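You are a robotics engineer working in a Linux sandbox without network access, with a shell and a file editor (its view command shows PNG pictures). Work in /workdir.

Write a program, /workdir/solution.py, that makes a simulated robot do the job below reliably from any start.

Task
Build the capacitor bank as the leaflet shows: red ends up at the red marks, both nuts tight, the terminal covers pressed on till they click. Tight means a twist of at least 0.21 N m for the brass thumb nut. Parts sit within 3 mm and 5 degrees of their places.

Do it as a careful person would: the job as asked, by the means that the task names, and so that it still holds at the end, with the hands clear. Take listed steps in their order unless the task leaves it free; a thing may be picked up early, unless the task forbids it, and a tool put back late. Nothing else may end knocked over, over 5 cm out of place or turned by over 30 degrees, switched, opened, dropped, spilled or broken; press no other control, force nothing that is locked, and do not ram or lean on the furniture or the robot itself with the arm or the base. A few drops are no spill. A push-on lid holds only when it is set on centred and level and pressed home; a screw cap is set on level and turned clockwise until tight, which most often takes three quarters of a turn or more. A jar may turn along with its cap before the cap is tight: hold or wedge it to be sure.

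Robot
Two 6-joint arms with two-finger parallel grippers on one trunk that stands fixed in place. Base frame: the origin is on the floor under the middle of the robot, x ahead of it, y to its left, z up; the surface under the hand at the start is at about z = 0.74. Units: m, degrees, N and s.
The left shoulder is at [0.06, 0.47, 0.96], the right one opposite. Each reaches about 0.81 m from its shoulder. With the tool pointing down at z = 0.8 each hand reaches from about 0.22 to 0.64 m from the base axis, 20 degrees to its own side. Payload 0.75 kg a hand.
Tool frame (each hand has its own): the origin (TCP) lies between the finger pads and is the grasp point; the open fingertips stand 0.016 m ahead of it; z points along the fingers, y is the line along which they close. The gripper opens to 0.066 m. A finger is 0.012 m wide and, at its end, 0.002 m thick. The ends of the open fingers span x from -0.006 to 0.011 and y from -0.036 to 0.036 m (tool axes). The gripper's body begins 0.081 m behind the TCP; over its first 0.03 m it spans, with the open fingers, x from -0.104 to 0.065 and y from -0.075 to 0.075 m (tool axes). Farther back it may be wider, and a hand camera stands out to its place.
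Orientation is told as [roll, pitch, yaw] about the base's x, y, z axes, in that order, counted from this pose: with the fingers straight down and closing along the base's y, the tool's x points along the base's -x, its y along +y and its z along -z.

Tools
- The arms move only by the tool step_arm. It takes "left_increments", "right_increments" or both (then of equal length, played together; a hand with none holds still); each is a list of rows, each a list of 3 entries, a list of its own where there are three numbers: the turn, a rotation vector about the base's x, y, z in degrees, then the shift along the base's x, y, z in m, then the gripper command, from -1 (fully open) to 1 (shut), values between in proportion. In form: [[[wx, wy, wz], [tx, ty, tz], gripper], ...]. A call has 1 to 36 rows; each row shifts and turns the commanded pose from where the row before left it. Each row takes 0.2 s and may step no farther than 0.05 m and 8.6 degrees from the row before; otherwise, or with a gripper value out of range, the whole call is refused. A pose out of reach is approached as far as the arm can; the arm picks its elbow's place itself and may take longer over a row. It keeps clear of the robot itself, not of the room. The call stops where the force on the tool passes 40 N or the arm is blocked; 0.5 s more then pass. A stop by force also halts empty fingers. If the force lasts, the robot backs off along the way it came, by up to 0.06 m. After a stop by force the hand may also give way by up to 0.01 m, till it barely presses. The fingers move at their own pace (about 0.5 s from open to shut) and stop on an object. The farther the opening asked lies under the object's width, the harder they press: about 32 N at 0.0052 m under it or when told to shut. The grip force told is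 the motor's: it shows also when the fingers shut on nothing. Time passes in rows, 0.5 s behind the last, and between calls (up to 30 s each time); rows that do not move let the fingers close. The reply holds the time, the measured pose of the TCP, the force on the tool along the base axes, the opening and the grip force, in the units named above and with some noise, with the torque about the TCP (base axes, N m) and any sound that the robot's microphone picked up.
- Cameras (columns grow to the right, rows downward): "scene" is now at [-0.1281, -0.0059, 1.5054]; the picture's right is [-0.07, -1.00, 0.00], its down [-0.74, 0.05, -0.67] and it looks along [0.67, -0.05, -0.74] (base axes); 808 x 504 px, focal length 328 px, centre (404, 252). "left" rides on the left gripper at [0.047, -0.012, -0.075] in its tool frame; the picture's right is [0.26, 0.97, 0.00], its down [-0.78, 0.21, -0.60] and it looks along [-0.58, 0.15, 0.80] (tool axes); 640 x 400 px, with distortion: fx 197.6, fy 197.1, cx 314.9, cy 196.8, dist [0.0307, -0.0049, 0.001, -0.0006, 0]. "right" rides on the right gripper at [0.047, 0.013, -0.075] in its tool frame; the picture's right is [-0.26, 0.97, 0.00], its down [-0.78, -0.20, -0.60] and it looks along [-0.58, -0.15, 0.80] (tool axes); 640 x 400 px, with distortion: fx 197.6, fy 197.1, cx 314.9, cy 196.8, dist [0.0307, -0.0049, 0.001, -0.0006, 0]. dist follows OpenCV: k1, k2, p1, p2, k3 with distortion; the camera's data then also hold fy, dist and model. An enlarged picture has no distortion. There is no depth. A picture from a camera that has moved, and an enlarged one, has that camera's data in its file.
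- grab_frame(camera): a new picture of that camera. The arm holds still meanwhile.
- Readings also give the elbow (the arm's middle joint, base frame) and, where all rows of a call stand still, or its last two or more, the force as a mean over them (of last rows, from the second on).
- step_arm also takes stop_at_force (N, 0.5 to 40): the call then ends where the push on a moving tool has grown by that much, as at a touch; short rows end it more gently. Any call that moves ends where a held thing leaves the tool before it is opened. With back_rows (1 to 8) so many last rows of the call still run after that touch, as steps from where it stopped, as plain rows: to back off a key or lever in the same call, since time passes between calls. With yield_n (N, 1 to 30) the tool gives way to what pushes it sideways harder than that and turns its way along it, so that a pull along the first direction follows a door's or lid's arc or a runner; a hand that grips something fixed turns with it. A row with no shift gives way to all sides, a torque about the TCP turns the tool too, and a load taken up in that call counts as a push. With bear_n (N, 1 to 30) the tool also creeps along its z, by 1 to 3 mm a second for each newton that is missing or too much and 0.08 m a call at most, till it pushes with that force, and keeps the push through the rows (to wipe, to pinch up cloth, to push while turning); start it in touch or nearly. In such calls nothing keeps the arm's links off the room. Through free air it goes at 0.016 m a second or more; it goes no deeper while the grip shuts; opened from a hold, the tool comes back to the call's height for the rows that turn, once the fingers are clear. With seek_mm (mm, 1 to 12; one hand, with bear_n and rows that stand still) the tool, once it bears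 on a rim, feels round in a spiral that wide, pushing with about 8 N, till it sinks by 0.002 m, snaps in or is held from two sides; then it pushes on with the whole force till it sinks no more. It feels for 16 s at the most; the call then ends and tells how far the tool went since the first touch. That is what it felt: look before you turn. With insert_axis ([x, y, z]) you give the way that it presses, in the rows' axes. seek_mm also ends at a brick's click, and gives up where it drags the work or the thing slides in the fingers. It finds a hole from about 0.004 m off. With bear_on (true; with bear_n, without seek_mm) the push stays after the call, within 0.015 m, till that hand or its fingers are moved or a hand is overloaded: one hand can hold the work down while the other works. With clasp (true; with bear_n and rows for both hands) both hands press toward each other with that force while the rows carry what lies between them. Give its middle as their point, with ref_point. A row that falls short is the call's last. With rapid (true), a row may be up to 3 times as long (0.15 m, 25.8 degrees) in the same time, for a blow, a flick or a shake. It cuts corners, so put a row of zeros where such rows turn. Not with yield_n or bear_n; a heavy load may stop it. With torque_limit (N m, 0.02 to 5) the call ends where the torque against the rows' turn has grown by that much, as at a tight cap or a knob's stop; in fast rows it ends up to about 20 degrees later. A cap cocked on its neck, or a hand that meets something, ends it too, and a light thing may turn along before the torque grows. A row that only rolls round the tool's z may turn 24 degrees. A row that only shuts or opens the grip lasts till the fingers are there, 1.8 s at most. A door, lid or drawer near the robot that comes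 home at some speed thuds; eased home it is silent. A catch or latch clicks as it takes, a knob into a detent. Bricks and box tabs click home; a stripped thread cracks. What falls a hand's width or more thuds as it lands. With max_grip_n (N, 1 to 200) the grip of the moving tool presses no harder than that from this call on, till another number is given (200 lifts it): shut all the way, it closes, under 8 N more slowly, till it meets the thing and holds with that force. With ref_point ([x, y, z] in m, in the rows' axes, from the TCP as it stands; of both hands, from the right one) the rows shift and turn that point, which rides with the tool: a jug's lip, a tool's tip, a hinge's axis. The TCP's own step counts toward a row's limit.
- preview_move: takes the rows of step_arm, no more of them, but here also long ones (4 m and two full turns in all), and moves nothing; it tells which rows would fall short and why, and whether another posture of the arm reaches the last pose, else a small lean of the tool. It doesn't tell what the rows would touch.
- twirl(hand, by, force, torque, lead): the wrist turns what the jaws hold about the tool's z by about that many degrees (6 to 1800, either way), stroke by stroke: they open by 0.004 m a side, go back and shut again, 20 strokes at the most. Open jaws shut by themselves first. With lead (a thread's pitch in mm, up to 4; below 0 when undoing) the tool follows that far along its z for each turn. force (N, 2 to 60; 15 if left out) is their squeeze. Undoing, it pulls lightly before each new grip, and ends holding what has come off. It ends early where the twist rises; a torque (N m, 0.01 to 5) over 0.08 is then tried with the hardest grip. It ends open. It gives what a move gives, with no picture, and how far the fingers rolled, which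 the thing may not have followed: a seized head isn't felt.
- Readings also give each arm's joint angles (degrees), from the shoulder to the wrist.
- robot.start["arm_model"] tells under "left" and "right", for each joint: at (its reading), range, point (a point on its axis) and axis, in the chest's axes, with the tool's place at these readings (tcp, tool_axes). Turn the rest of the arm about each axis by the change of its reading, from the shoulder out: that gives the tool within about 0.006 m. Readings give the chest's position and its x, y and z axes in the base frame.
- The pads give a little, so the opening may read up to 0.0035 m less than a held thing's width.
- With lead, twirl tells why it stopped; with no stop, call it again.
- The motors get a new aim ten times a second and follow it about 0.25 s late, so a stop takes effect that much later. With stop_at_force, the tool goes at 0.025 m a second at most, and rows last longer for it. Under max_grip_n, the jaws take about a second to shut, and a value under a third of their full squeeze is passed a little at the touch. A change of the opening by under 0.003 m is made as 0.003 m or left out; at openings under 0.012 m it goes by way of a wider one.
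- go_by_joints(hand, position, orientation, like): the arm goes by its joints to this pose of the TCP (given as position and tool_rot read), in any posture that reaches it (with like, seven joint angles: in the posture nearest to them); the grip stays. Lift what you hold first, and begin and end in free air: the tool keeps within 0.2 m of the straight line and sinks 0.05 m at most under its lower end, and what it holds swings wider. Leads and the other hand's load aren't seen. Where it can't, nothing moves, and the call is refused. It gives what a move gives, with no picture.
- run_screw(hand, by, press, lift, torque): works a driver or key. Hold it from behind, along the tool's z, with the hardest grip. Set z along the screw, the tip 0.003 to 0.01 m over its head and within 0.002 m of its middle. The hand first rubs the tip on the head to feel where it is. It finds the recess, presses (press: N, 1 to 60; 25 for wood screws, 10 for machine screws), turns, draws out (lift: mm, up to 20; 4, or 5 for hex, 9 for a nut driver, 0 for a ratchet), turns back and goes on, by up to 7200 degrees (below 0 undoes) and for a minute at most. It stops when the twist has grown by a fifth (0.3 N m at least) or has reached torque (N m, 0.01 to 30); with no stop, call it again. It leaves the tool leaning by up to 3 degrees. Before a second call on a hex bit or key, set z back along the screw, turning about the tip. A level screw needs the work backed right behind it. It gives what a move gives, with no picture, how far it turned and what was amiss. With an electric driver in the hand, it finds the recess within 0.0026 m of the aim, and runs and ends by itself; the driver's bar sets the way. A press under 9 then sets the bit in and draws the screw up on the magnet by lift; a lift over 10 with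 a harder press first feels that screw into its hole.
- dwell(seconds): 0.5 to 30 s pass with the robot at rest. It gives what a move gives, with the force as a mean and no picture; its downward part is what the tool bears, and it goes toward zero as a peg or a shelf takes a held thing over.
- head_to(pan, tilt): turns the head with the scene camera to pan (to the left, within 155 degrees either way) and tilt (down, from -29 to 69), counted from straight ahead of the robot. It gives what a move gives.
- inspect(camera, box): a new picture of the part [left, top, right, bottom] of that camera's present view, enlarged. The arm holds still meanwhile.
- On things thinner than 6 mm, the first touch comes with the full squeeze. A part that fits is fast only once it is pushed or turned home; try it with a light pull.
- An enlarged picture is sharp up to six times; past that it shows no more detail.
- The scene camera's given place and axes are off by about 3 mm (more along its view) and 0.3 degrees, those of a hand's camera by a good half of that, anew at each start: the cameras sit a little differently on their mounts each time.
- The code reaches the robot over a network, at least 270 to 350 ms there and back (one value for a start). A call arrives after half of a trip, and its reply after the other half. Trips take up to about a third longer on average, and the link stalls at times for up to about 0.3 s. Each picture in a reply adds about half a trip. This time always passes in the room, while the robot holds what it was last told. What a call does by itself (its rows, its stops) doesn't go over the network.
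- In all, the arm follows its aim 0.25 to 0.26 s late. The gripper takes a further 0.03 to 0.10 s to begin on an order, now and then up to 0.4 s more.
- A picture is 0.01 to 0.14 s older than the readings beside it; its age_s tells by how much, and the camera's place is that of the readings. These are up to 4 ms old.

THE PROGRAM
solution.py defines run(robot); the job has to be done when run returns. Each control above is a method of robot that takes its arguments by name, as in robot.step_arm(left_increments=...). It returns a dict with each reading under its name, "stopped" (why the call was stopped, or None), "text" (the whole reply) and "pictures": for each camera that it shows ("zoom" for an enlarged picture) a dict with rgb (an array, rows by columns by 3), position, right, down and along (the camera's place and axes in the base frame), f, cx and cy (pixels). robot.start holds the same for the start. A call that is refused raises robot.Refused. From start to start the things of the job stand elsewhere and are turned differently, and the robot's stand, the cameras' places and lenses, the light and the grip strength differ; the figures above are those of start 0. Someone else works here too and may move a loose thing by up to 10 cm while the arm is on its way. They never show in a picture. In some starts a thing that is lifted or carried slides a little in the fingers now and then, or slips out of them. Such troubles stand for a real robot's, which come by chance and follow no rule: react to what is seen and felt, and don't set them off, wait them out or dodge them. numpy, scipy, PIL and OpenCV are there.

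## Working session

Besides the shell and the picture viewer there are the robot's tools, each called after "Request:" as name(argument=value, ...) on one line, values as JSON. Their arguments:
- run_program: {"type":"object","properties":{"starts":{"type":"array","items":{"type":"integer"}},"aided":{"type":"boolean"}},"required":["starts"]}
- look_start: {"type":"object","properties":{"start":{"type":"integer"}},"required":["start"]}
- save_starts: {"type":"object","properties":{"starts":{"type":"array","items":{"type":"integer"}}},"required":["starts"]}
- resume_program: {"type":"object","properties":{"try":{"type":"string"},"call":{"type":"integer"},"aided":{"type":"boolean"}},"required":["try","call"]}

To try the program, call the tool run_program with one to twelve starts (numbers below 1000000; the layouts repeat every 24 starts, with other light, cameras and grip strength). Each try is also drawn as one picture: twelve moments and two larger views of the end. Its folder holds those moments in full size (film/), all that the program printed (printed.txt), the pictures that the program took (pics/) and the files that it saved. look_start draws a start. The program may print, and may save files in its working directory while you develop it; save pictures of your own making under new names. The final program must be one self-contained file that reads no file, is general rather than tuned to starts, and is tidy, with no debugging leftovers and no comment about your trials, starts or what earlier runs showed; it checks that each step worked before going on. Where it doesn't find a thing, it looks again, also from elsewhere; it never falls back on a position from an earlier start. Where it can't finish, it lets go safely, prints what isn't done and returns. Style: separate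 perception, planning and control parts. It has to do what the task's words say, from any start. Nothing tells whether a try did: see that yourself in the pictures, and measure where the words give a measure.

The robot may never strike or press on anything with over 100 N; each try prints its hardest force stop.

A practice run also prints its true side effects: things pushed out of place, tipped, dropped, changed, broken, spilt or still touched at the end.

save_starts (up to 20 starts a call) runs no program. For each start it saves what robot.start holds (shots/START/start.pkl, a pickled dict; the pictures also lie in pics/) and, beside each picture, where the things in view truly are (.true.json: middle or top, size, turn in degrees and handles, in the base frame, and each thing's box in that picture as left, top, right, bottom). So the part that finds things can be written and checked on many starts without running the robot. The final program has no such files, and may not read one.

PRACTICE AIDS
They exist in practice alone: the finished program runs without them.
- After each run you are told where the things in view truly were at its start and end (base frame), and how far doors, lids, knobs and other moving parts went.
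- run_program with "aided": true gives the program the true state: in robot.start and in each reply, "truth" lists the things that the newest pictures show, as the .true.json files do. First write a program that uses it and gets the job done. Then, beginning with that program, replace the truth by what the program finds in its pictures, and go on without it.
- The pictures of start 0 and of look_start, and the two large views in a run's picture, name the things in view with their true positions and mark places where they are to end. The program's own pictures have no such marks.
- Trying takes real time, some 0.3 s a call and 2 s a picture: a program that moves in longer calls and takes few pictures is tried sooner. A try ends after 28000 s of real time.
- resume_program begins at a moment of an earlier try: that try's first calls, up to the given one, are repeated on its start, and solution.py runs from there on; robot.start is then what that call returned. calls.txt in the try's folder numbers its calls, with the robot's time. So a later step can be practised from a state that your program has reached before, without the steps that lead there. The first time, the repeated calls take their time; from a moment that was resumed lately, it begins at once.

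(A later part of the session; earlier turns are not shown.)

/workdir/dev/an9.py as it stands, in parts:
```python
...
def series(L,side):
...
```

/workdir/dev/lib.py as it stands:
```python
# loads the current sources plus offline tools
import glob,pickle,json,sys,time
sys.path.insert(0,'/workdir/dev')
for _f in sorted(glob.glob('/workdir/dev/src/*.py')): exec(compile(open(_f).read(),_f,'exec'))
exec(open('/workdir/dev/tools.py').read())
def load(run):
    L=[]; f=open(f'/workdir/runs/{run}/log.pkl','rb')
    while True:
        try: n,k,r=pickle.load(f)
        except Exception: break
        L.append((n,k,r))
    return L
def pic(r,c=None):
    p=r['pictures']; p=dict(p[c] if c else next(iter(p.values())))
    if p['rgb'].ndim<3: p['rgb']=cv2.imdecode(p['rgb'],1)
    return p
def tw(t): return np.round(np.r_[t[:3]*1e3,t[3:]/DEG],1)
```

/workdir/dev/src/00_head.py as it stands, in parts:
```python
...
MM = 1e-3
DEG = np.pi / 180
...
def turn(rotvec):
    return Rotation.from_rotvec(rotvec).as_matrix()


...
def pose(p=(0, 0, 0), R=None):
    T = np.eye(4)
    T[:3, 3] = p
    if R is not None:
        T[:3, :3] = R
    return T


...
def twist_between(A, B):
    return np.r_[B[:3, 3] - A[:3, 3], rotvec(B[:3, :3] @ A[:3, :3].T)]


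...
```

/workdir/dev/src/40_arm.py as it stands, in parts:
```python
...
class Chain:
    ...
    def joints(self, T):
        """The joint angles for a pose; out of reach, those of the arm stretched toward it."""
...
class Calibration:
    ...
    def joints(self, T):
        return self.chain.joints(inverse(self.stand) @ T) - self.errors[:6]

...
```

Request:
run_program(starts=[1,4])

```text
start 1: the program ran to its end; ended at 165 s after 68 calls; force stops 1, the hardest at 44 N; side effects: none; picture: runs/010_start1/film.png
truly, at the start (base frame, m): capacitor cell middle [0.312, 0.274, 0.763], turned 149.0 degrees; capacitor cell middle [0.471, 0.228, 0.792], turned 74.0 degrees; capacitor cell middle [0.384, 0.044, 0.763], turned 109.0 degrees; capacitor cell middle [0.395, 0.152, 0.792], turned 102.0 degrees; capacitor cell middle [0.678, 0.145, 0.763], turned -29.0 degrees; capacitor cell middle [0.547, 0.228, 0.792], turned 130.0 degrees; link bar middle [0.329, -0.117, 0.756], turned 5.0 degrees; link bar middle [0.333, -0.168, 0.756], turned 2.0 degrees; link bar middle [0.337, -0.22, 0.756], turned 4.0 degrees; link bar middle [0.341, -0.272, 0.756], turned 6.0 degrees; link bar middle [0.344, -0.324, 0.756], turned 3.0 degrees; cell spacer middle [0.565, -0.13, 0.759], turned -93.0 degrees; clamp bar middle [0.642, -0.134, 0.761], turned -93.0 degrees; red terminal middle [0.665, -0.42, 0.756], turned -38.0 degrees; white terminal middle [0.575, -0.433, 0.756], turned 63.0 degrees; red terminal cover middle [0.505, -0.394, 0.751], turned 80.0 degrees
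truly, at the end (base frame, m): capacitor cell middle [0.312, 0.274, 0.763], turned 149.0 degrees; capacitor cell middle [0.471, 0.228, 0.792], turned 74.0 degrees; capacitor cell middle [0.384, 0.044, 0.763], turned 109.0 degrees; capacitor cell middle [0.395, 0.152, 0.792], turned 102.0 degrees; capacitor cell middle [0.678, 0.145, 0.763], turned -29.0 degrees; capacitor cell middle [0.547, 0.228, 0.792], turned 130.0 degrees; link bar middle [0.329, -0.117, 0.756], turned 5.0 degrees; link bar middle [0.333, -0.168, 0.756], turned 2.0 degrees; link bar middle [0.337, -0.22, 0.756], turned 4.0 degrees; link bar middle [0.341, -0.272, 0.756], turned 6.0 degrees; link bar middle [0.344, -0.324, 0.756], turned 3.0 degrees; cell spacer middle [0.565, -0.13, 0.759], turned -93.0 degrees; clamp bar middle [0.642, -0.134, 0.761], turned -93.0 degrees; red terminal middle [0.665, -0.42, 0.756], turned -38.0 degrees; white terminal middle [0.575, -0.433, 0.756], turned 63.0 degrees; red terminal cover middle [0.505, -0.394, 0.751], turned 80.0 degrees

start 4: the program ran to its end; ended at 153 s after 68 calls; force stops 1, the hardest at 41 N; side effects: none; picture: runs/010_start4/film.png
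truly, at the start (base frame, m): capacitor cell middle [0.582, 0.287, 0.763], turned -148.0 degrees; capacitor cell middle [0.41, 0.279, 0.792], turned 73.0 degrees; capacitor cell middle [0.609, 0.186, 0.763], turned 116.0 degrees; capacitor cell middle [0.333, 0.203, 0.792], turned 101.0 degrees; capacitor cell middle [0.284, 0.084, 0.763], turned -78.0 degrees; capacitor cell middle [0.486, 0.278, 0.792], turned 129.0 degrees; link bar middle [0.319, -0.023, 0.756], turned -5.0 degrees; link bar middle [0.313, -0.075, 0.756], turned -8.0 degrees; link bar middle [0.307, -0.126, 0.756], turned -6.0 degrees; link bar middle [0.301, -0.178, 0.756], turned -4.0 degrees; link bar middle [0.295, -0.23, 0.756], turned -7.0 degrees; cell spacer middle [0.509, -0.086, 0.759], turned -91.0 degrees; clamp bar middle [0.586, -0.088, 0.761], turned -91.0 degrees; red terminal middle [0.4, -0.33, 0.756], turned -34.0 degrees; white terminal middle [0.534, -0.335, 0.756], turned 95.0 degrees; red terminal cover middle [0.356, -0.385, 0.751], turned -162.0 degrees
truly, at the end (base frame, m): capacitor cell middle [0.582, 0.287, 0.763], turned -148.0 degrees; capacitor cell middle [0.41, 0.279, 0.792], turned 73.0 degrees; capacitor cell middle [0.609, 0.186, 0.763], turned 116.0 degrees; capacitor cell middle [0.333, 0.203, 0.792], turned 101.0 degrees; capacitor cell middle [0.284, 0.084, 0.763], turned -78.0 degrees; capacitor cell middle [0.486, 0.278, 0.792], turned 129.0 degrees; link bar middle [0.319, -0.023, 0.756], turned -5.0 degrees; link bar middle [0.313, -0.075, 0.756], turned -8.0 degrees; link bar middle [0.307, -0.126, 0.756], turned -6.0 degrees; link bar middle [0.301, -0.178, 0.756], turned -4.0 degrees; link bar middle [0.295, -0.23, 0.756], turned -7.0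 degrees; cell spacer middle [0.509, -0.086, 0.759], turned -91.0 degrees; clamp bar middle [0.586, -0.088, 0.761], turned -91.0 degrees; red terminal middle [0.4, -0.33, 0.756], turned -34.0 degrees; white terminal middle [0.534, -0.335, 0.756], turned 95.0 degrees; red terminal cover middle [0.356, -0.385, 0.751], turned -162.0 degrees
```

```bash
cd /workdir/runs; grep -v '^\[[0-9]*\] \(cell\|link\|nut\|red\|white\|black\|bar\|spacer\|holder\)' 010_start1/notes.txt | cut -c1-210; echo; grep 'bearings\|errors\|!\|Error' 010_start4/notes.txt | cut -c1-200
```

```text
[1] travel left 1 [ 1.1  0.2 10.4 -1.2 -0.5 -0.1] q [ 10.82 -33.06 114.18  -1.29  98.61  10.73]
[2] travel right 1 [ 1.6 -0.3  6.7  1.  -0.4  0.2] q [-36.6  -25.22 109.53   1.05  95.97 -36.69]
[11] travel left 1 [ -5.3   5.7 -15.9   1.6   1.7   0.3] q [-46.18  18.21  94.08   0.01  45.    -0.27]
[12] bearings left 0.95 93 [ 1.6 -4.  -0.1  1.8 -3.7 -3.1] sd [0.6 0.6 0.7 0.2 0.2 0.1]
[13] travel left 1 [ 0.7 -4.5 -1.3  2.9 -0.5  0.4] q [-44.04  28.48  73.31  -0.54  61.14 -82.4 ]
[14] bearings left 0.88 113 [-1.7 -2.6 -0.8 -0.   0.2 -0.1] sd [0.5 0.2 0.5 0.1 0.1 0.1]
[15] travel left 1 [6.  1.2 4.1 1.9 3.1 0.3] q [-51.93  24.04  80.22  -5.71  55.29  58.39]
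[16] bearings left 0.91 152 [-0.2  0.1 -0.1  0.1  0.  -0. ] sd [0.4 0.2 0.5 0.1 0.1 0.1]
[17] travel left 1 [-4.7  0.6 -6.   0.7  2.3 -0.9] q [-45.2   29.74  73.19  -5.77  55.29 134.04]
[18] bearings left 0.94 260 [-0.6  0.7 -2.9 -0.4 -0.   0.1] sd [0.3 0.3 0.5 0.1 0.1 0. ]
[20] travel left 1 [ 5.1 -1.1  9.3 -0.5  2.5 -0.3] q [ -48.11   17.88   85.88   -5.97   73.69 -138.32]
[21] bearings left 0.92 41 [-0.8 -0.5  0.9  0.2 -0.4  0. ] sd [1.3 0.9 1.7 0.2 0.4 0.3]
[22] travel left 1 [-4.7  0.6 -7.9  1.6  2.7  0.5] q [-40.11  31.58  67.07  -4.26  85.66  19.05]
[23] bearings left 0.88 132 [-0.1 -0.1  0.9 -0.   0.  -0. ] sd [0.4 0.3 1.  0.1 0.1 0. ]
[23] errors [-0.9   0.64 -0.12  1.39 -0.84  0.38  0.83  0.61 -0.49 -0.6   0.18  0.03 -0.08 -0.28 -0.06  0.3  -0.3  -0.38] [0.4  0.71 0.64 0.09 0.27 0.13 0.16 0.16 0.74 0.3  0.32 1.   0.14 0.26 0.71 0.72 0.64 0.
[24] travel left 1 [ 5.8 -1.2 16.7  0.8 -1.9 -0.4] q [ 10.05 -33.2  112.94  -3.08  99.62   8.65]
[25] travel right 1 [-1.2 -2.5 -6.  -0.6  0.6 -0.2] q [ 30.53   0.54 117.09  -0.51  38.18   0.43]
[26] bearings right 0.93 167 [ 2.5  2.1  4.   2.6 -0.4 -1.7] sd [0.5 0.2 0.3 0.1 0.2 0. ]
[27] travel right 1 [-3.7  2.5 -6.3 -1.8  0.7  0.3] q [ 30.75  10.46 102.87  -4.    49.84  80.69]
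[28] bearings right 0.88 122 [ 1.7 -0.1  0.5 -0.1 -0.1 -0.2] sd [0.5 0.8 0.4 0.2 0.2 0.1]
[29] travel right 1 [ 4.6 -0.7  5.9 -0.2  2.9 -0.4] q [ 40.87   3.18 111.23   0.83  44.51 -60.06]
[30] bearings right 0.84 116 [ 0.3  0.6  0.1 -0.  -0.3 -0.1] sd [0.7 0.6 1.2 0.2 0.3 0.1]
[31] travel right 1 [-5.3 -0.2 -7.  -0.1  1.8  0.7] q [  33.77   11.31  103.14   -0.24   43.84 -134.9 ]
[32] bearings right 0.93 306 [-0.1 -0.9 -1.1  0.  -0.  -0.1] sd [0.1 0.3 0.2 0.1 0.  0. ]
[34] travel right 1 [6.2 2.2 9.9 1.4 1.4 0.6] q [ 32.94  -0.86 112.15   0.43  65.8  136.8 ]
[35] bearings right 0.94 99 [ 0.4  0.3  1.3 -0.1 -0.   0. ] sd [0.5 0.6 0.5 0.1 0.1 0.1]
[36] travel right 1 [-5.6 -0.5 -7.2 -0.9  2.4 -0.6] q [ 25.19  14.63  94.72  -1.48  74.82 -19.86]
[37] bearings right 0.85 109 [ 0.4  0.3  0.8 -0.2  0.2 -0.1] sd [0.6 0.4 0.6 0.1 0.2 0.1]
[37] errors [-0.4   0.21 -0.49  0.5  -0.78  0.41  0.    0.56 -0.51 -0.58  0.3   0.03 -0.22 -0.15  0.13  0.87  0.62 -0.17] [0.4  0.68 0.65 0.1  0.27 0.14 0.17 0.17 0.74 0.29 0.32 1.   0.15 0.24 0.61 0.62 0.71 0.
[38] travel right 1 [-2.8 -6.8 -5.4 -0.1  1.3 -0.2] q [ 39.11  48.27  66.99  -0.92  67.41 -52.19]
[39] bearings right 0.87 171 [ 0.5  0.3  0.1  0.2  0.  -0. ] sd [0.1 0.1 0.1 0.1 0.1 0. ]
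[40] desc [-1.3  0.4 -0.7  0.3  0.4  0.3]
[41] desc [ 1.1  0.3  0.9  0.2 -0.2  0.4]
[42] desc [ 1.5  0.5  1.5  0.1 -0.5 -0.2]
[43] bearings right 0.94 145 [ 0.3  0.1  0.1 -0.1  0.1 -0. ] sd [0.1 0.1 0.1 0.  0.1 0. ]
[44] press 2 [ 1.67  0.64 19.77] [-8.8 -7.9  5.3] [ 0.01  0.95  0.13 -0.07 -0.06  0.04]
[45] press 4 [ 1.76  1.15 18.67] [-6.4 -5.5  4.5] [-0.05  1.01  0.2   0.   -0.11 -0.05]
[46] press 6 [ 1.66  0.87 16.45] [-9.2 -9.4  6.3] [-0.04  0.94  0.29  0.02 -0.27  0.04]
[47] press 8 [ 1.85  0.87 16.36] [-6.1 -6.5  9.4] [-0.05  1.16  0.27  0.09 -0.38  0.  ]
[48] press 10 [ 2.05  0.86 16.36] [-7.7 -7.9 11.7] [-0.04  1.33  0.35  0.09 -0.64  0.02]
[49] press 12 [ 2.15  0.86 16.35] [-9.8 -9.3 13.2] [-0.03  1.51  0.41  0.09 -0.88  0.03]
[50] bearings right 0.90 141 [-0.2  0.1  0.2  0.   0.   0. ] sd [0.1 0.1 0.1 0.  0.1 0. ]
[50] [ 1.79  1.01 16.18]
[51] press 14 [ 2.09  0.94 16.4 ] [-2.6 -3.7 16. ] [-0.05  1.75  0.35  0.16 -0.99 -0.02]
[52] press 16 [ 2.29  0.94 16.4 ] [-13.8 -11.4  18.3] [-0.04  1.92  0.44  0.15 -1.24  0.  ]
[53] press 18 [ 2.6   1.13 16.21] [-2.2 -2.  22.6] [-0.01  2.07  0.52  0.07 -1.41  0.17]
[54] press 20 [ 2.7   1.13 16.21] [-5.3 -4.8 24.4] [-0.02  2.32  0.46  0.14 -1.52  0.12]
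[55] press 22 [ 2.8   1.13 16.21] [ 0.4 -1.1 25.5] [-0.02  2.5   0.52  0.14 -1.76  0.13]
[56] press 24 [ 2.9   1.13 16.21] [-2.7 -4.1 27.2] [-0.04  2.74  0.46  0.21 -1.86  0.09]
[57] press 26 [ 3.01  1.12 16.23] [-6.3 -6.  29.7] [-0.    2.97  0.42  0.12 -1.99  0.26]
[58] press 28 [ 3.11  1.12 16.23] [-10.2  -8.8  31.4] [-0.02  3.22  0.37  0.19 -2.1   0.21]
[59]   ! step_arm stopped in row 3 (right hand): the force on the tool passed its limit at 44 N (the readings are from after the stop); the commanded pose is now the measured one ['stops so far: 1, the hardest 
[59] press 30 [ 5.94  0.37 16.74] [ 0.5 -0.8 -1.3] [0. 0. 0. 0. 0. 0.]
[60]   ! step_arm None ['stops so far: 1, the hardest at 44 N']
[60] press 32 [ 5.03  0.89 16.55] [6.9 5.9 1.1] [-0.08  0.2  -0.02 -0.07 -0.26  0.05]
[61] bearings right 0.91 136 [ 0.1 -0.1  0.1  0.   0.1  0. ] sd [0.1 0.1 0.1 0.  0.1 0. ]
[61] [ 4.98  0.83 16.48]
[62]   ! step_arm None ['stops so far: 1, the hardest at 44 N']
[62] up [-4.1 -2.2 11.9 -0.7  1.   0.1]
[63]   ! step_arm stopped in row 2 (right hand): the force on the tool changed by as much as was asked; the commanded pose now lies on the row's line, as far along as the tool got ['stops so far: 1, the hardest
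[63] touch 2 [-3.2 -1.3 11.8 -0.4  0.7 -0. ] [12.4 10.   0.1]
[64]   ! step_arm None ['stops so far: 1, the hardest at 44 N']
[64] up [-2.3  1.  16.6  0.5 -0.4 -0. ]
[65]   ! step_arm stopped in row 2 (right hand): the force on the tool changed by as much as was asked; the commanded pose now lies on the row's line, as far along as the tool got ['stops so far: 1, the hardest
[65] touch 4 [-2.   0.7 16.2  0.5 -0.6 -0. ] [12.4 10.1  0.5]
[66]   ! step_arm None ['stops so far: 1, the hardest at 44 N']
[66] up [-3.6 -0.9 15.5 -0.  -0.1  0.1]
[67]   ! step_arm stopped in row 7 (right hand): the force on the tool changed by as much as was asked; the commanded pose now lies on the row's line, as far along as the tool got ['stops so far: 1, the hardest
[67] touch 8 [-3.7 -2.  -0.1 -0.3  0.4  0.2] [-8.7 -8.2 -0.2]
[68]   ! step_arm None ['stops so far: 1, the hardest at 44 N']
[68] up [-2.3 -1.  12.2 -0.7  0.8  0.2]

[12] bearings left 0.91 94 [-1.6  0.   0.6 -3.6  0.8  4.1] sd [0.6 0.6 0.8 0.2 0.2 0.1]
[14] bearings left 0.88 115 [-0.2  0.6 -0.8 -0.1  0.  -0.1] sd [0.5 0.3 0.5 0.1 0.2 0.1]
[16] bearings left 0.90 136 [-0.4 -0.7 -0.5  0.3  0.2 -0.1] sd [0.4 0.2 0.5 0.1 0.1 0.1]
[18] bearings left 0.94 255 [ 0.   1.1 -2.4 -0.4 -0.   0.1] sd [0.3 0.2 0.5 0.1 0.1 0. ]
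[21] bearings left 0.88 51 [-0.5 -1.   1.3  0.3 -0.1  0. ] sd [1.1 0.9 1.3 0.2 0.3 0.2]
[23] bearings left 0.89 130 [-0.3  0.1  0.8 -0.2  0.1  0. ] sd [0.4 0.3 0.9 0.1 0.1 0. ]
[23] errors [ 0.81  0.45  0.12 -1.13 -1.11 -0.98 -0.3   0.12 -0.06  0.7  -0.25 -0.09 -0.75  0.46 -0.27  0.26 -0.84  0.32] [0.4  0.71 0.65 0.08 0.28 0.12 0.16 0.16 0.74 0.3  0.32 1.   0.15 0.24 0.66 0.
[26] bearings right 0.89 153 [-3.   8.  -0.7 -1.7 -2.1  1.3] sd [0.6 0.2 0.3 0.1 0.2 0.1]
[28] bearings right 0.88 127 [ 1.7 -0.   0.8  0.4  0.2  0.2] sd [0.5 0.8 0.4 0.2 0.2 0.1]
[30] bearings right 0.88 111 [-1.8 -0.9 -0.  -0.1 -0.5 -0.2] sd [0.8 0.7 1.3 0.2 0.2 0.1]
[32] bearings right 0.91 344 [-0.  -0.7 -0.9  0.2 -0.  -0.1] sd [0.1 0.3 0.2 0.1 0.  0. ]
[35] bearings right 0.95 106 [ 0.5 -0.3  1.3 -0.3 -0.3 -0.1] sd [0.6 0.7 0.6 0.1 0.2 0.1]
[37] bearings right 0.78 138 [ 1.3 -0.   0.1 -0.1  0.4 -0. ] sd [0.6 0.3 0.6 0.1 0.2 0.1]
[37] errors [ 0.82  0.52 -0.4  -1.41 -0.36  0.62  0.23  1.09 -0.24  0.98  1.54  0.06 -0.44  0.59 -0.23  0.15  0.11  0.33] [0.4  0.73 0.62 0.09 0.28 0.13 0.17 0.17 0.74 0.31 0.32 1.   0.15 0.24 0.63 0.
[39] bearings right 0.89 153 [-0.1  0.4 -0.2  0.  -0.1 -0. ] sd [0.1 0.1 0.1 0.1 0.1 0. ]
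[43] bearings right 0.88 141 [ 0.3  0.2  0.5 -0.1  0.3 -0. ] sd [0.1 0.1 0.1 0.  0.2 0. ]
[50] bearings right 0.85 142 [-0.2 -0.2  0.2  0.  -0.1  0. ] sd [0.1 0.1 0.1 0.  0.2 0. ]
[59]   ! step_arm stopped in row 3 (right hand): the force on the tool passed its limit at 41 N (the readings are from after the stop); the commanded pose is now the measured one ['stops so far: 1, th
[60]   ! step_arm None ['stops so far: 1, the hardest at 41 N']
[61] bearings right 0.84 138 [-0.1 -0.1 -0.1  0.  -0.1  0. ] sd [0.1 0.1 0.1 0.  0.2 0. ]
[62]   ! step_arm None ['stops so far: 1, the hardest at 41 N']
[63]   ! step_arm stopped in row 3 (right hand): the force on the tool changed by as much as was asked; the commanded pose now lies on the row's line, as far along as the tool got ['stops so far: 1, t
[64]   ! step_arm None ['stops so far: 1, the hardest at 41 N']
[65]   ! step_arm stopped in row 2 (right hand): the force on the tool changed by as much as was asked; the commanded pose now lies on the row's line, as far along as the tool got ['stops so far: 1, t
[66]   ! step_arm None ['stops so far: 1, the hardest at 41 N']
[67]   ! step_arm stopped in row 4 (right hand): the force on the tool changed by as much as was asked; the commanded pose now lies on the row's line, as far along as the tool got ['stops so far: 1, t
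[68]   ! step_arm None ['stops so far: 1, the hardest at 41 N']
```

```bash
cd /workdir/dev; python3 - <<'E'
exec(open('/workdir/dev/an9.py').read().split("if __name__")[0])
for run in ('010_start1','010_start4'):
  L=load(run)
  for side in ('left','right'):
    ch,o=series(L,side); print(run,side)
    for cs,q,qp,st,F in o[:11]: print((cs[-1]-q)/DEG, 'last dq1 %.1f'%((cs[-1]-cs[max(-len(cs),-7)])[1]/DEG), len(cs)-1, 'q',(q/DEG).round(), tw(twist_between(ch.pose(q),ch.pose(cs[-1]))))
E
```

```text
010_start1 left
[-1.39 -0.9   2.18  1.29 -1.61 -1.3 ] last dq1 -10.2 22 q [ 11. -33. 114.  -1.  99.  11.] [-2.4 -0.4 -8.5  1.3 -0.1  0.1]
[-0.67  1.07 -0.74  2.08 -1.12 -1.95] last dq1 9.7 20 q [-46.  18.  94.   0.  45.  -0.] [ 4.  -5.6 -3.3  0.2 -1.4  0.3]
[ 0.37  1.04 -1.18 -0.66  0.31  0.3 ] last dq1 2.7 15 q [-44.  28.  73.  -1.  61. -82.] [ 3.8 -1.6 -3.  -0.3  0.5  0.2]
[-0.78 -2.18  1.89  1.52 -3.1  -1.21] last dq1 -1.0 23 q [-52.  24.  80.  -6.  55.  58.] [-1.2 -2.7 12.1 -1.9 -2.9  0.2]
[ 0.22 -0.45  2.01 -0.88 -4.01  0.82] last dq1 2.0 13 q [-45.  30.  73.  -6.  55. 134.] [ 3.4 -2.6 -2.8 -2.1 -1.5  0.1]
[ 0.37 -1.49  1.27 -1.43 -1.37  0.73] last dq1 -3.6 36 q [ -48.   18.   85.   -6.   74. -135.] [-1.9 -0.4  5.8 -2.1 -0.1  0.1]
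[ 0.36 -1.36  1.09 -1.48 -1.49  0.64] last dq1 -0.3 3 q [ -48.   18.   86.   -6.   74. -138.] [-1.2 -1.5  5.7 -2.3 -0.2  0.2]
[-0.51  0.39  0.02  1.49 -1.15 -0.46] last dq1 1.6 24 q [-40.  32.  67.  -4.  86.  19.] [ 3.3 -1.7 -4.   0.7 -1.5 -0.2]
[-1.73 -1.03  2.37  1.36 -1.58 -1.78] last dq1 -13.0 19 q [ 10. -33. 113.  -3. 100.   9.] [-3.1 -1.4 -9.2  1.3  0.   0.3]
010_start1 right
[ 0.75 -1.21  1.7  -1.05 -1.41  0.85] last dq1 -7.6 19 q [-37. -25. 110.   1.  96. -37.] [-2.7  1.1 -4.2 -1.4 -0.1 -0.2]
[ 0.83  0.91  0.16 -1.64 -0.63  2.19] last dq1 5.8 18 q [ 31.   1. 117.  -1.  38.   0.] [-0.6  2.6 -6.6 -0.7  0.1 -0.4]
[-0.48  0.57 -0.45  0.94 -0.17 -0.26] last dq1 2.6 14 q [ 31.  10. 103.  -4.  50.  81.] [ 2.8  0.3 -1.8  0.7  0.4 -0.6]
[ 1.01 -1.36  1.16 -2.34 -1.91  2.35] last dq1 -1.2 24 q [ 41.   3. 111.   1.  45. -60.] [-1.   1.5  5.5  0.5 -2.4 -0.2]
[-0.05 -0.18  1.13 -0.26 -3.18  0.17] last dq1 2.7 13 q [  34.   11.  103.   -0.   44. -135.] [ 4.   1.5 -1.1  1.1 -1.9 -0.1]
[-0.72 -1.11  1.24  1.43 -1.39 -0.75] last dq1 -3.4 36 q [ 33.  -0. 112.   0.  66. 129.] [-1.4 -0.8  0.8  1.8 -0.4 -0.5]
[-0.65 -1.29  1.34  1.36 -1.61 -0.83] last dq1 -0.6 4 q [ 33.  -1. 112.   0.  66. 137.] [-1.3 -0.5  1.3  1.9 -0.7 -0.3]
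[ 0.26  0.55 -0.13 -1.04 -0.83  0.37] last dq1 2.0 24 q [ 25.  15.  95.  -1.  75. -20.] [ 3.8 -0.  -3.3 -0.7 -0.8  0.3]
[ 0.43  0.31 -0.3  -0.97 -1.63  0.46] last dq1 14.3 10 q [ 39.  48.  67.  -1.  67. -52.] [ 4.5  4.9 -1.6  0.4 -1.8  0.4]
[ 0.47  0.32 -0.43 -1.49 -1.61  1.  ] last dq1 1.0 1 q [ 40.  49.  66.  -1.  66. -52.] [ 5.7  4.4 -0.9  0.1 -2.2  0.2]
[ 0.52  0.4  -0.39 -1.5  -1.42  1.43] last dq1 0.6 1 q [ 40.  50.  66.  -2.  66. -52.] [ 4.5  4.1 -1.8 -0.1 -2.  -0.2]
010_start4 left
[-1.52 -0.83  1.6   1.03 -1.36 -1.27] last dq1 -9.6 19 q [ 11. -33. 115.  -1.  98.  11.] [-1.2 -1.5 -5.7  1.1 -0.4 -0.1]
[-0.59  1.11 -0.58  1.81 -0.95 -1.62] last dq1 8.9 17 q [-47.   5. 112.   0.  39.  -0.] [ 3.5 -4.6 -3.5  0.3 -1.   0. ]
[ 0.43  1.01 -1.06 -0.53  0.2   0.52] last dq1 2.7 14 q [-46.  15.  95.   5.  53. -79.] [ 4.5 -1.6 -2.4 -0.1  0.4  0.1]
[-0.42 -2.01  1.61  1.31 -2.58 -0.93] last dq1 -0.6 24 q [-55.  12.  98.  -0.  49.  62.] [ 0.2 -0.5  9.9 -2.  -2.4 -0. ]
[ 0.35 -0.07  1.06 -0.66 -3.23  1.14] last dq1 1.7 13 q [-47.  17.  94.  -0.  48. 138.] [ 4.5 -2.7 -1.7 -1.8 -1.4 -0.4]
[ 0.41 -1.15  0.72 -1.1  -0.92  0.62] last dq1 -3.1 36 q [ -51.    6.  103.   -0.   68. -131.] [-0.9 -0.2  4.2 -1.7 -0.1  0.1]
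[ 0.5  -1.09  0.64 -1.1  -1.    0.94] last dq1 -0.2 3 q [ -51.    6.  103.   -0.   68. -134.] [ 0.  -0.3  4.2 -1.8 -0.2 -0.1]
[-0.32  0.53 -0.13  1.3  -0.95 -0.31] last dq1 1.5 24 q [-42.  18.  89.   2.  78.  23.] [ 4.2 -1.1 -3.3  0.6 -1.3 -0.4]
[-1.26 -0.65  1.58  1.07 -1.28 -1.27] last dq1 -11.5 17 q [  6. -32. 113.   3. 100.  10.] [-1.  -0.4 -5.9  1.1 -0.3  0.1]
010_start4 right
[ 1.08 -1.19  1.77 -1.19 -1.48  1.16] last dq1 -6.3 20 q [-37. -25. 110.   1.  96. -37.] [-2.2  1.7 -4.6 -1.5 -0.  -0.2]
[ 0.6   0.79  0.01 -1.72 -0.37  1.93] last dq1 4.9 19 q [ 41.  -2. 120.  -1.  37.   1.] [ 0.3  1.  -4.9 -0.8 -0.2 -0.3]
[-0.35  0.93 -0.98  1.05  0.2  -1.05] last dq1 2.2 14 q [ 37.   6. 107.   2.  48.  79.] [ 3.5  2.7 -1.3  0.4  0.5  0.2]
[ 0.71 -1.41  1.06 -1.79 -2.15  1.87] last dq1 -0.8 24 q [ 49.   2. 112.   6.  44. -62.] [ 0.4  1.1  6.4  1.2 -2.3 -0.5]
[-0.05  0.01  0.96  0.43 -3.19 -0.33] last dq1 2.2 13 q [  40.    9.  106.    6.   43. -138.] [ 4.1  3.  -1.4  1.5 -1.6 -0.3]
[-0.52 -1.01  0.85  1.49 -1.04 -1.03] last dq1 -3.2 36 q [ 43.  -3. 114.   5.  65. 132.] [-1.3  0.7  2.3  1.8 -0.1 -0.1]
[-0.52 -1.13  0.9   1.23 -1.2  -1.2 ] last dq1 -0.2 3 q [ 43.  -3. 115.   6.  65. 135.] [-0.6  0.3  2.7  1.8 -0.5  0.1]
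[ 0.43  0.54 -0.23 -1.16 -0.8   0.88] last dq1 1.7 24 q [ 33.  10. 100.   4.  73. -23.] [ 3.6  1.1 -2.9 -0.7 -1.  -0.1]
[ 0.49  0.43 -0.59 -1.15 -1.24  0.8 ] last dq1 15.4 10 q [ 45.  47.  70.   4.  65. -45.] [ 3.8  5.1 -1.4  0.2 -1.7  0.1]
[ 0.63  0.68 -0.98 -1.44 -1.31  1.22] last dq1 1.0 1 q [ 46.  47.  69.   4.  65. -45.] [ 4.6  6.6 -1.9  0.2 -2.  -0. ]
[ 0.6   0.83 -1.08 -1.51 -0.75  1.34] last dq1 0.8 1 q [ 46.  48.  69.   3.  63. -45.] [ 3.6  5.1 -2.8 -0.3 -1.6 -0.1]
```

```bash
cd /workdir/dev; python3 - <<'E'
exec(open('/workdir/dev/an9.py').read().split("if __name__")[0])
from scipy.optimize import least_squares
for run in ('010_start1',):
  L=load(run)
  for side in ('left','right'):
    ch,o=series(L,side); o=o[:11]; print(run,side, L[0][2][side+'_tool_rot'])
    C=[ch.pose(cs[-1]) for cs,*_ in o]; Q=np.array([e[1] for e in o]); s1=np.sign([(cs[-1]-cs[max(-len(cs),-7)])[1] for cs,*_ in o])
    for name,f in (('body',lambda c,x:pose(c[:3,3]-x[:3]*MM,c[:3,:3]@turn(x[3:6]*DEG))),('base',lambda c,x:pose(c[:3,3]-x[:3]*MM,turn(x[3:6]*DEG)@c[:3,:3]))):
      leads=lambda x:np.array([ch.joints(f(c,x)) for c in C])/DEG-Q/DEG-x[6]*np.outer(s1,np.eye(6)[1])
      s=least_squares(lambda x:leads(x).ravel(),np.zeros(7)); print(name,s.x,leads(s.x).std()); 
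      if name=='body': print(leads(s.x))
n,k,r=L[1]; print(np.round([np.r_[w,np.array(t)*1e3] for w,t,g in k['left_increments']],1)[:6]); print(r['text'][:400])
E
```

```text
010_start1 left [0.7, 0.4, 0.0]
body [-1.06 -0.12 -8.7   1.18 -0.63  0.1   0.87] 0.43908464803172936
[[ 0.01  0.14  0.41 -0.02 -0.41  0.01]
 [-0.02 -0.61 -1.1  -0.01 -0.61  0.26]
 [ 0.27 -0.88 -0.88 -0.09 -0.2   0.02]
 [-0.15 -1.22 -0.07 -0.12 -0.52  0.31]
 [ 0.2  -0.86 -0.87 -0.2  -0.33  0.27]
 [-0.11 -1.12  0.24  0.01 -0.28 -0.24]
 [-0.13 -0.94 -0.02 -0.02 -0.31 -0.35]
 [ 0.1  -0.78 -1.12  0.2   0.1   0.27]
 [-0.33  0.01  0.62  0.05 -0.43 -0.54]]
base [-0.71 -2.02 -7.89  0.04  0.19 -0.27  0.82] 1.0558778194657472
010_start1 right [-0.4, 0.4, 0.2]
body [-1.56  0.52 -6.42 -0.74 -0.8  -0.01  0.49] 0.3678698715419999
[[-0.09 -0.43  0.27  0.04 -0.46  0.1 ]
 [ 0.17 -0.32 -0.06  0.02 -0.5   0.24]
 [-0.34 -0.63 -0.56  0.06 -0.2   0.4 ]
 [ 0.15 -1.11  0.05 -0.28 -0.35  0.05]
 [-0.26 -0.51 -0.75 -0.07 -0.36 -0.19]
 [-0.29 -0.92  0.27  0.18 -0.21  0.23]
 [-0.21 -1.01  0.25  0.11 -0.26  0.15]
 [-0.36 -0.44 -0.74 -0.06 -0.24 -0.57]
 [-0.12 -0.54 -0.96  0.21 -0.53 -0.6 ]
 [-0.08 -0.54 -1.06 -0.28 -0.54 -0.11]
 [-0.03 -0.49 -0.99 -0.28 -0.37  0.3 ]]
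base [ 1.6   0.79 -2.91 -0.14  0.83  0.33  0.63] 0.8287372720681137
[[-0.5 -0.3  0.  -0.4  0.7  5.1]
 [-0.  -0.   0.  21.8 29.  10.7]
 [-0.  -0.   0.  18.5 30.4  9.9]
 [-0.  -0.   0.  15.2 31.4  8.9]
 [-0.  -0.   0.  11.8 32.1  8. ]
 [-0.  -0.   0.   8.4 32.3  7. ]]
t: 5.2
left_position: [0.2411, 0.5002, 1.0904]
left_tool_rot: [-1.2, -0.5, -0.1]
left_force: [8.5, -0.2, 8.0]
left_ft_torque: [-0.05, 0.25, 0.03]
left_grip_width: 0.0661
left_finger_force: 0.0
left_joint angles: [-10.9, -33.0, 0.0, 114.2, 1.2, 98.6, -10.8]
left_elbow: [-0.0511, 0.4489, 1.244]
right_position: [0.3879, -0.2143, 0.9917]
right_tool_rot: [-0.3, 0.4, 0.2]
right_force: [-3.3, -1.7, -0.8]
```

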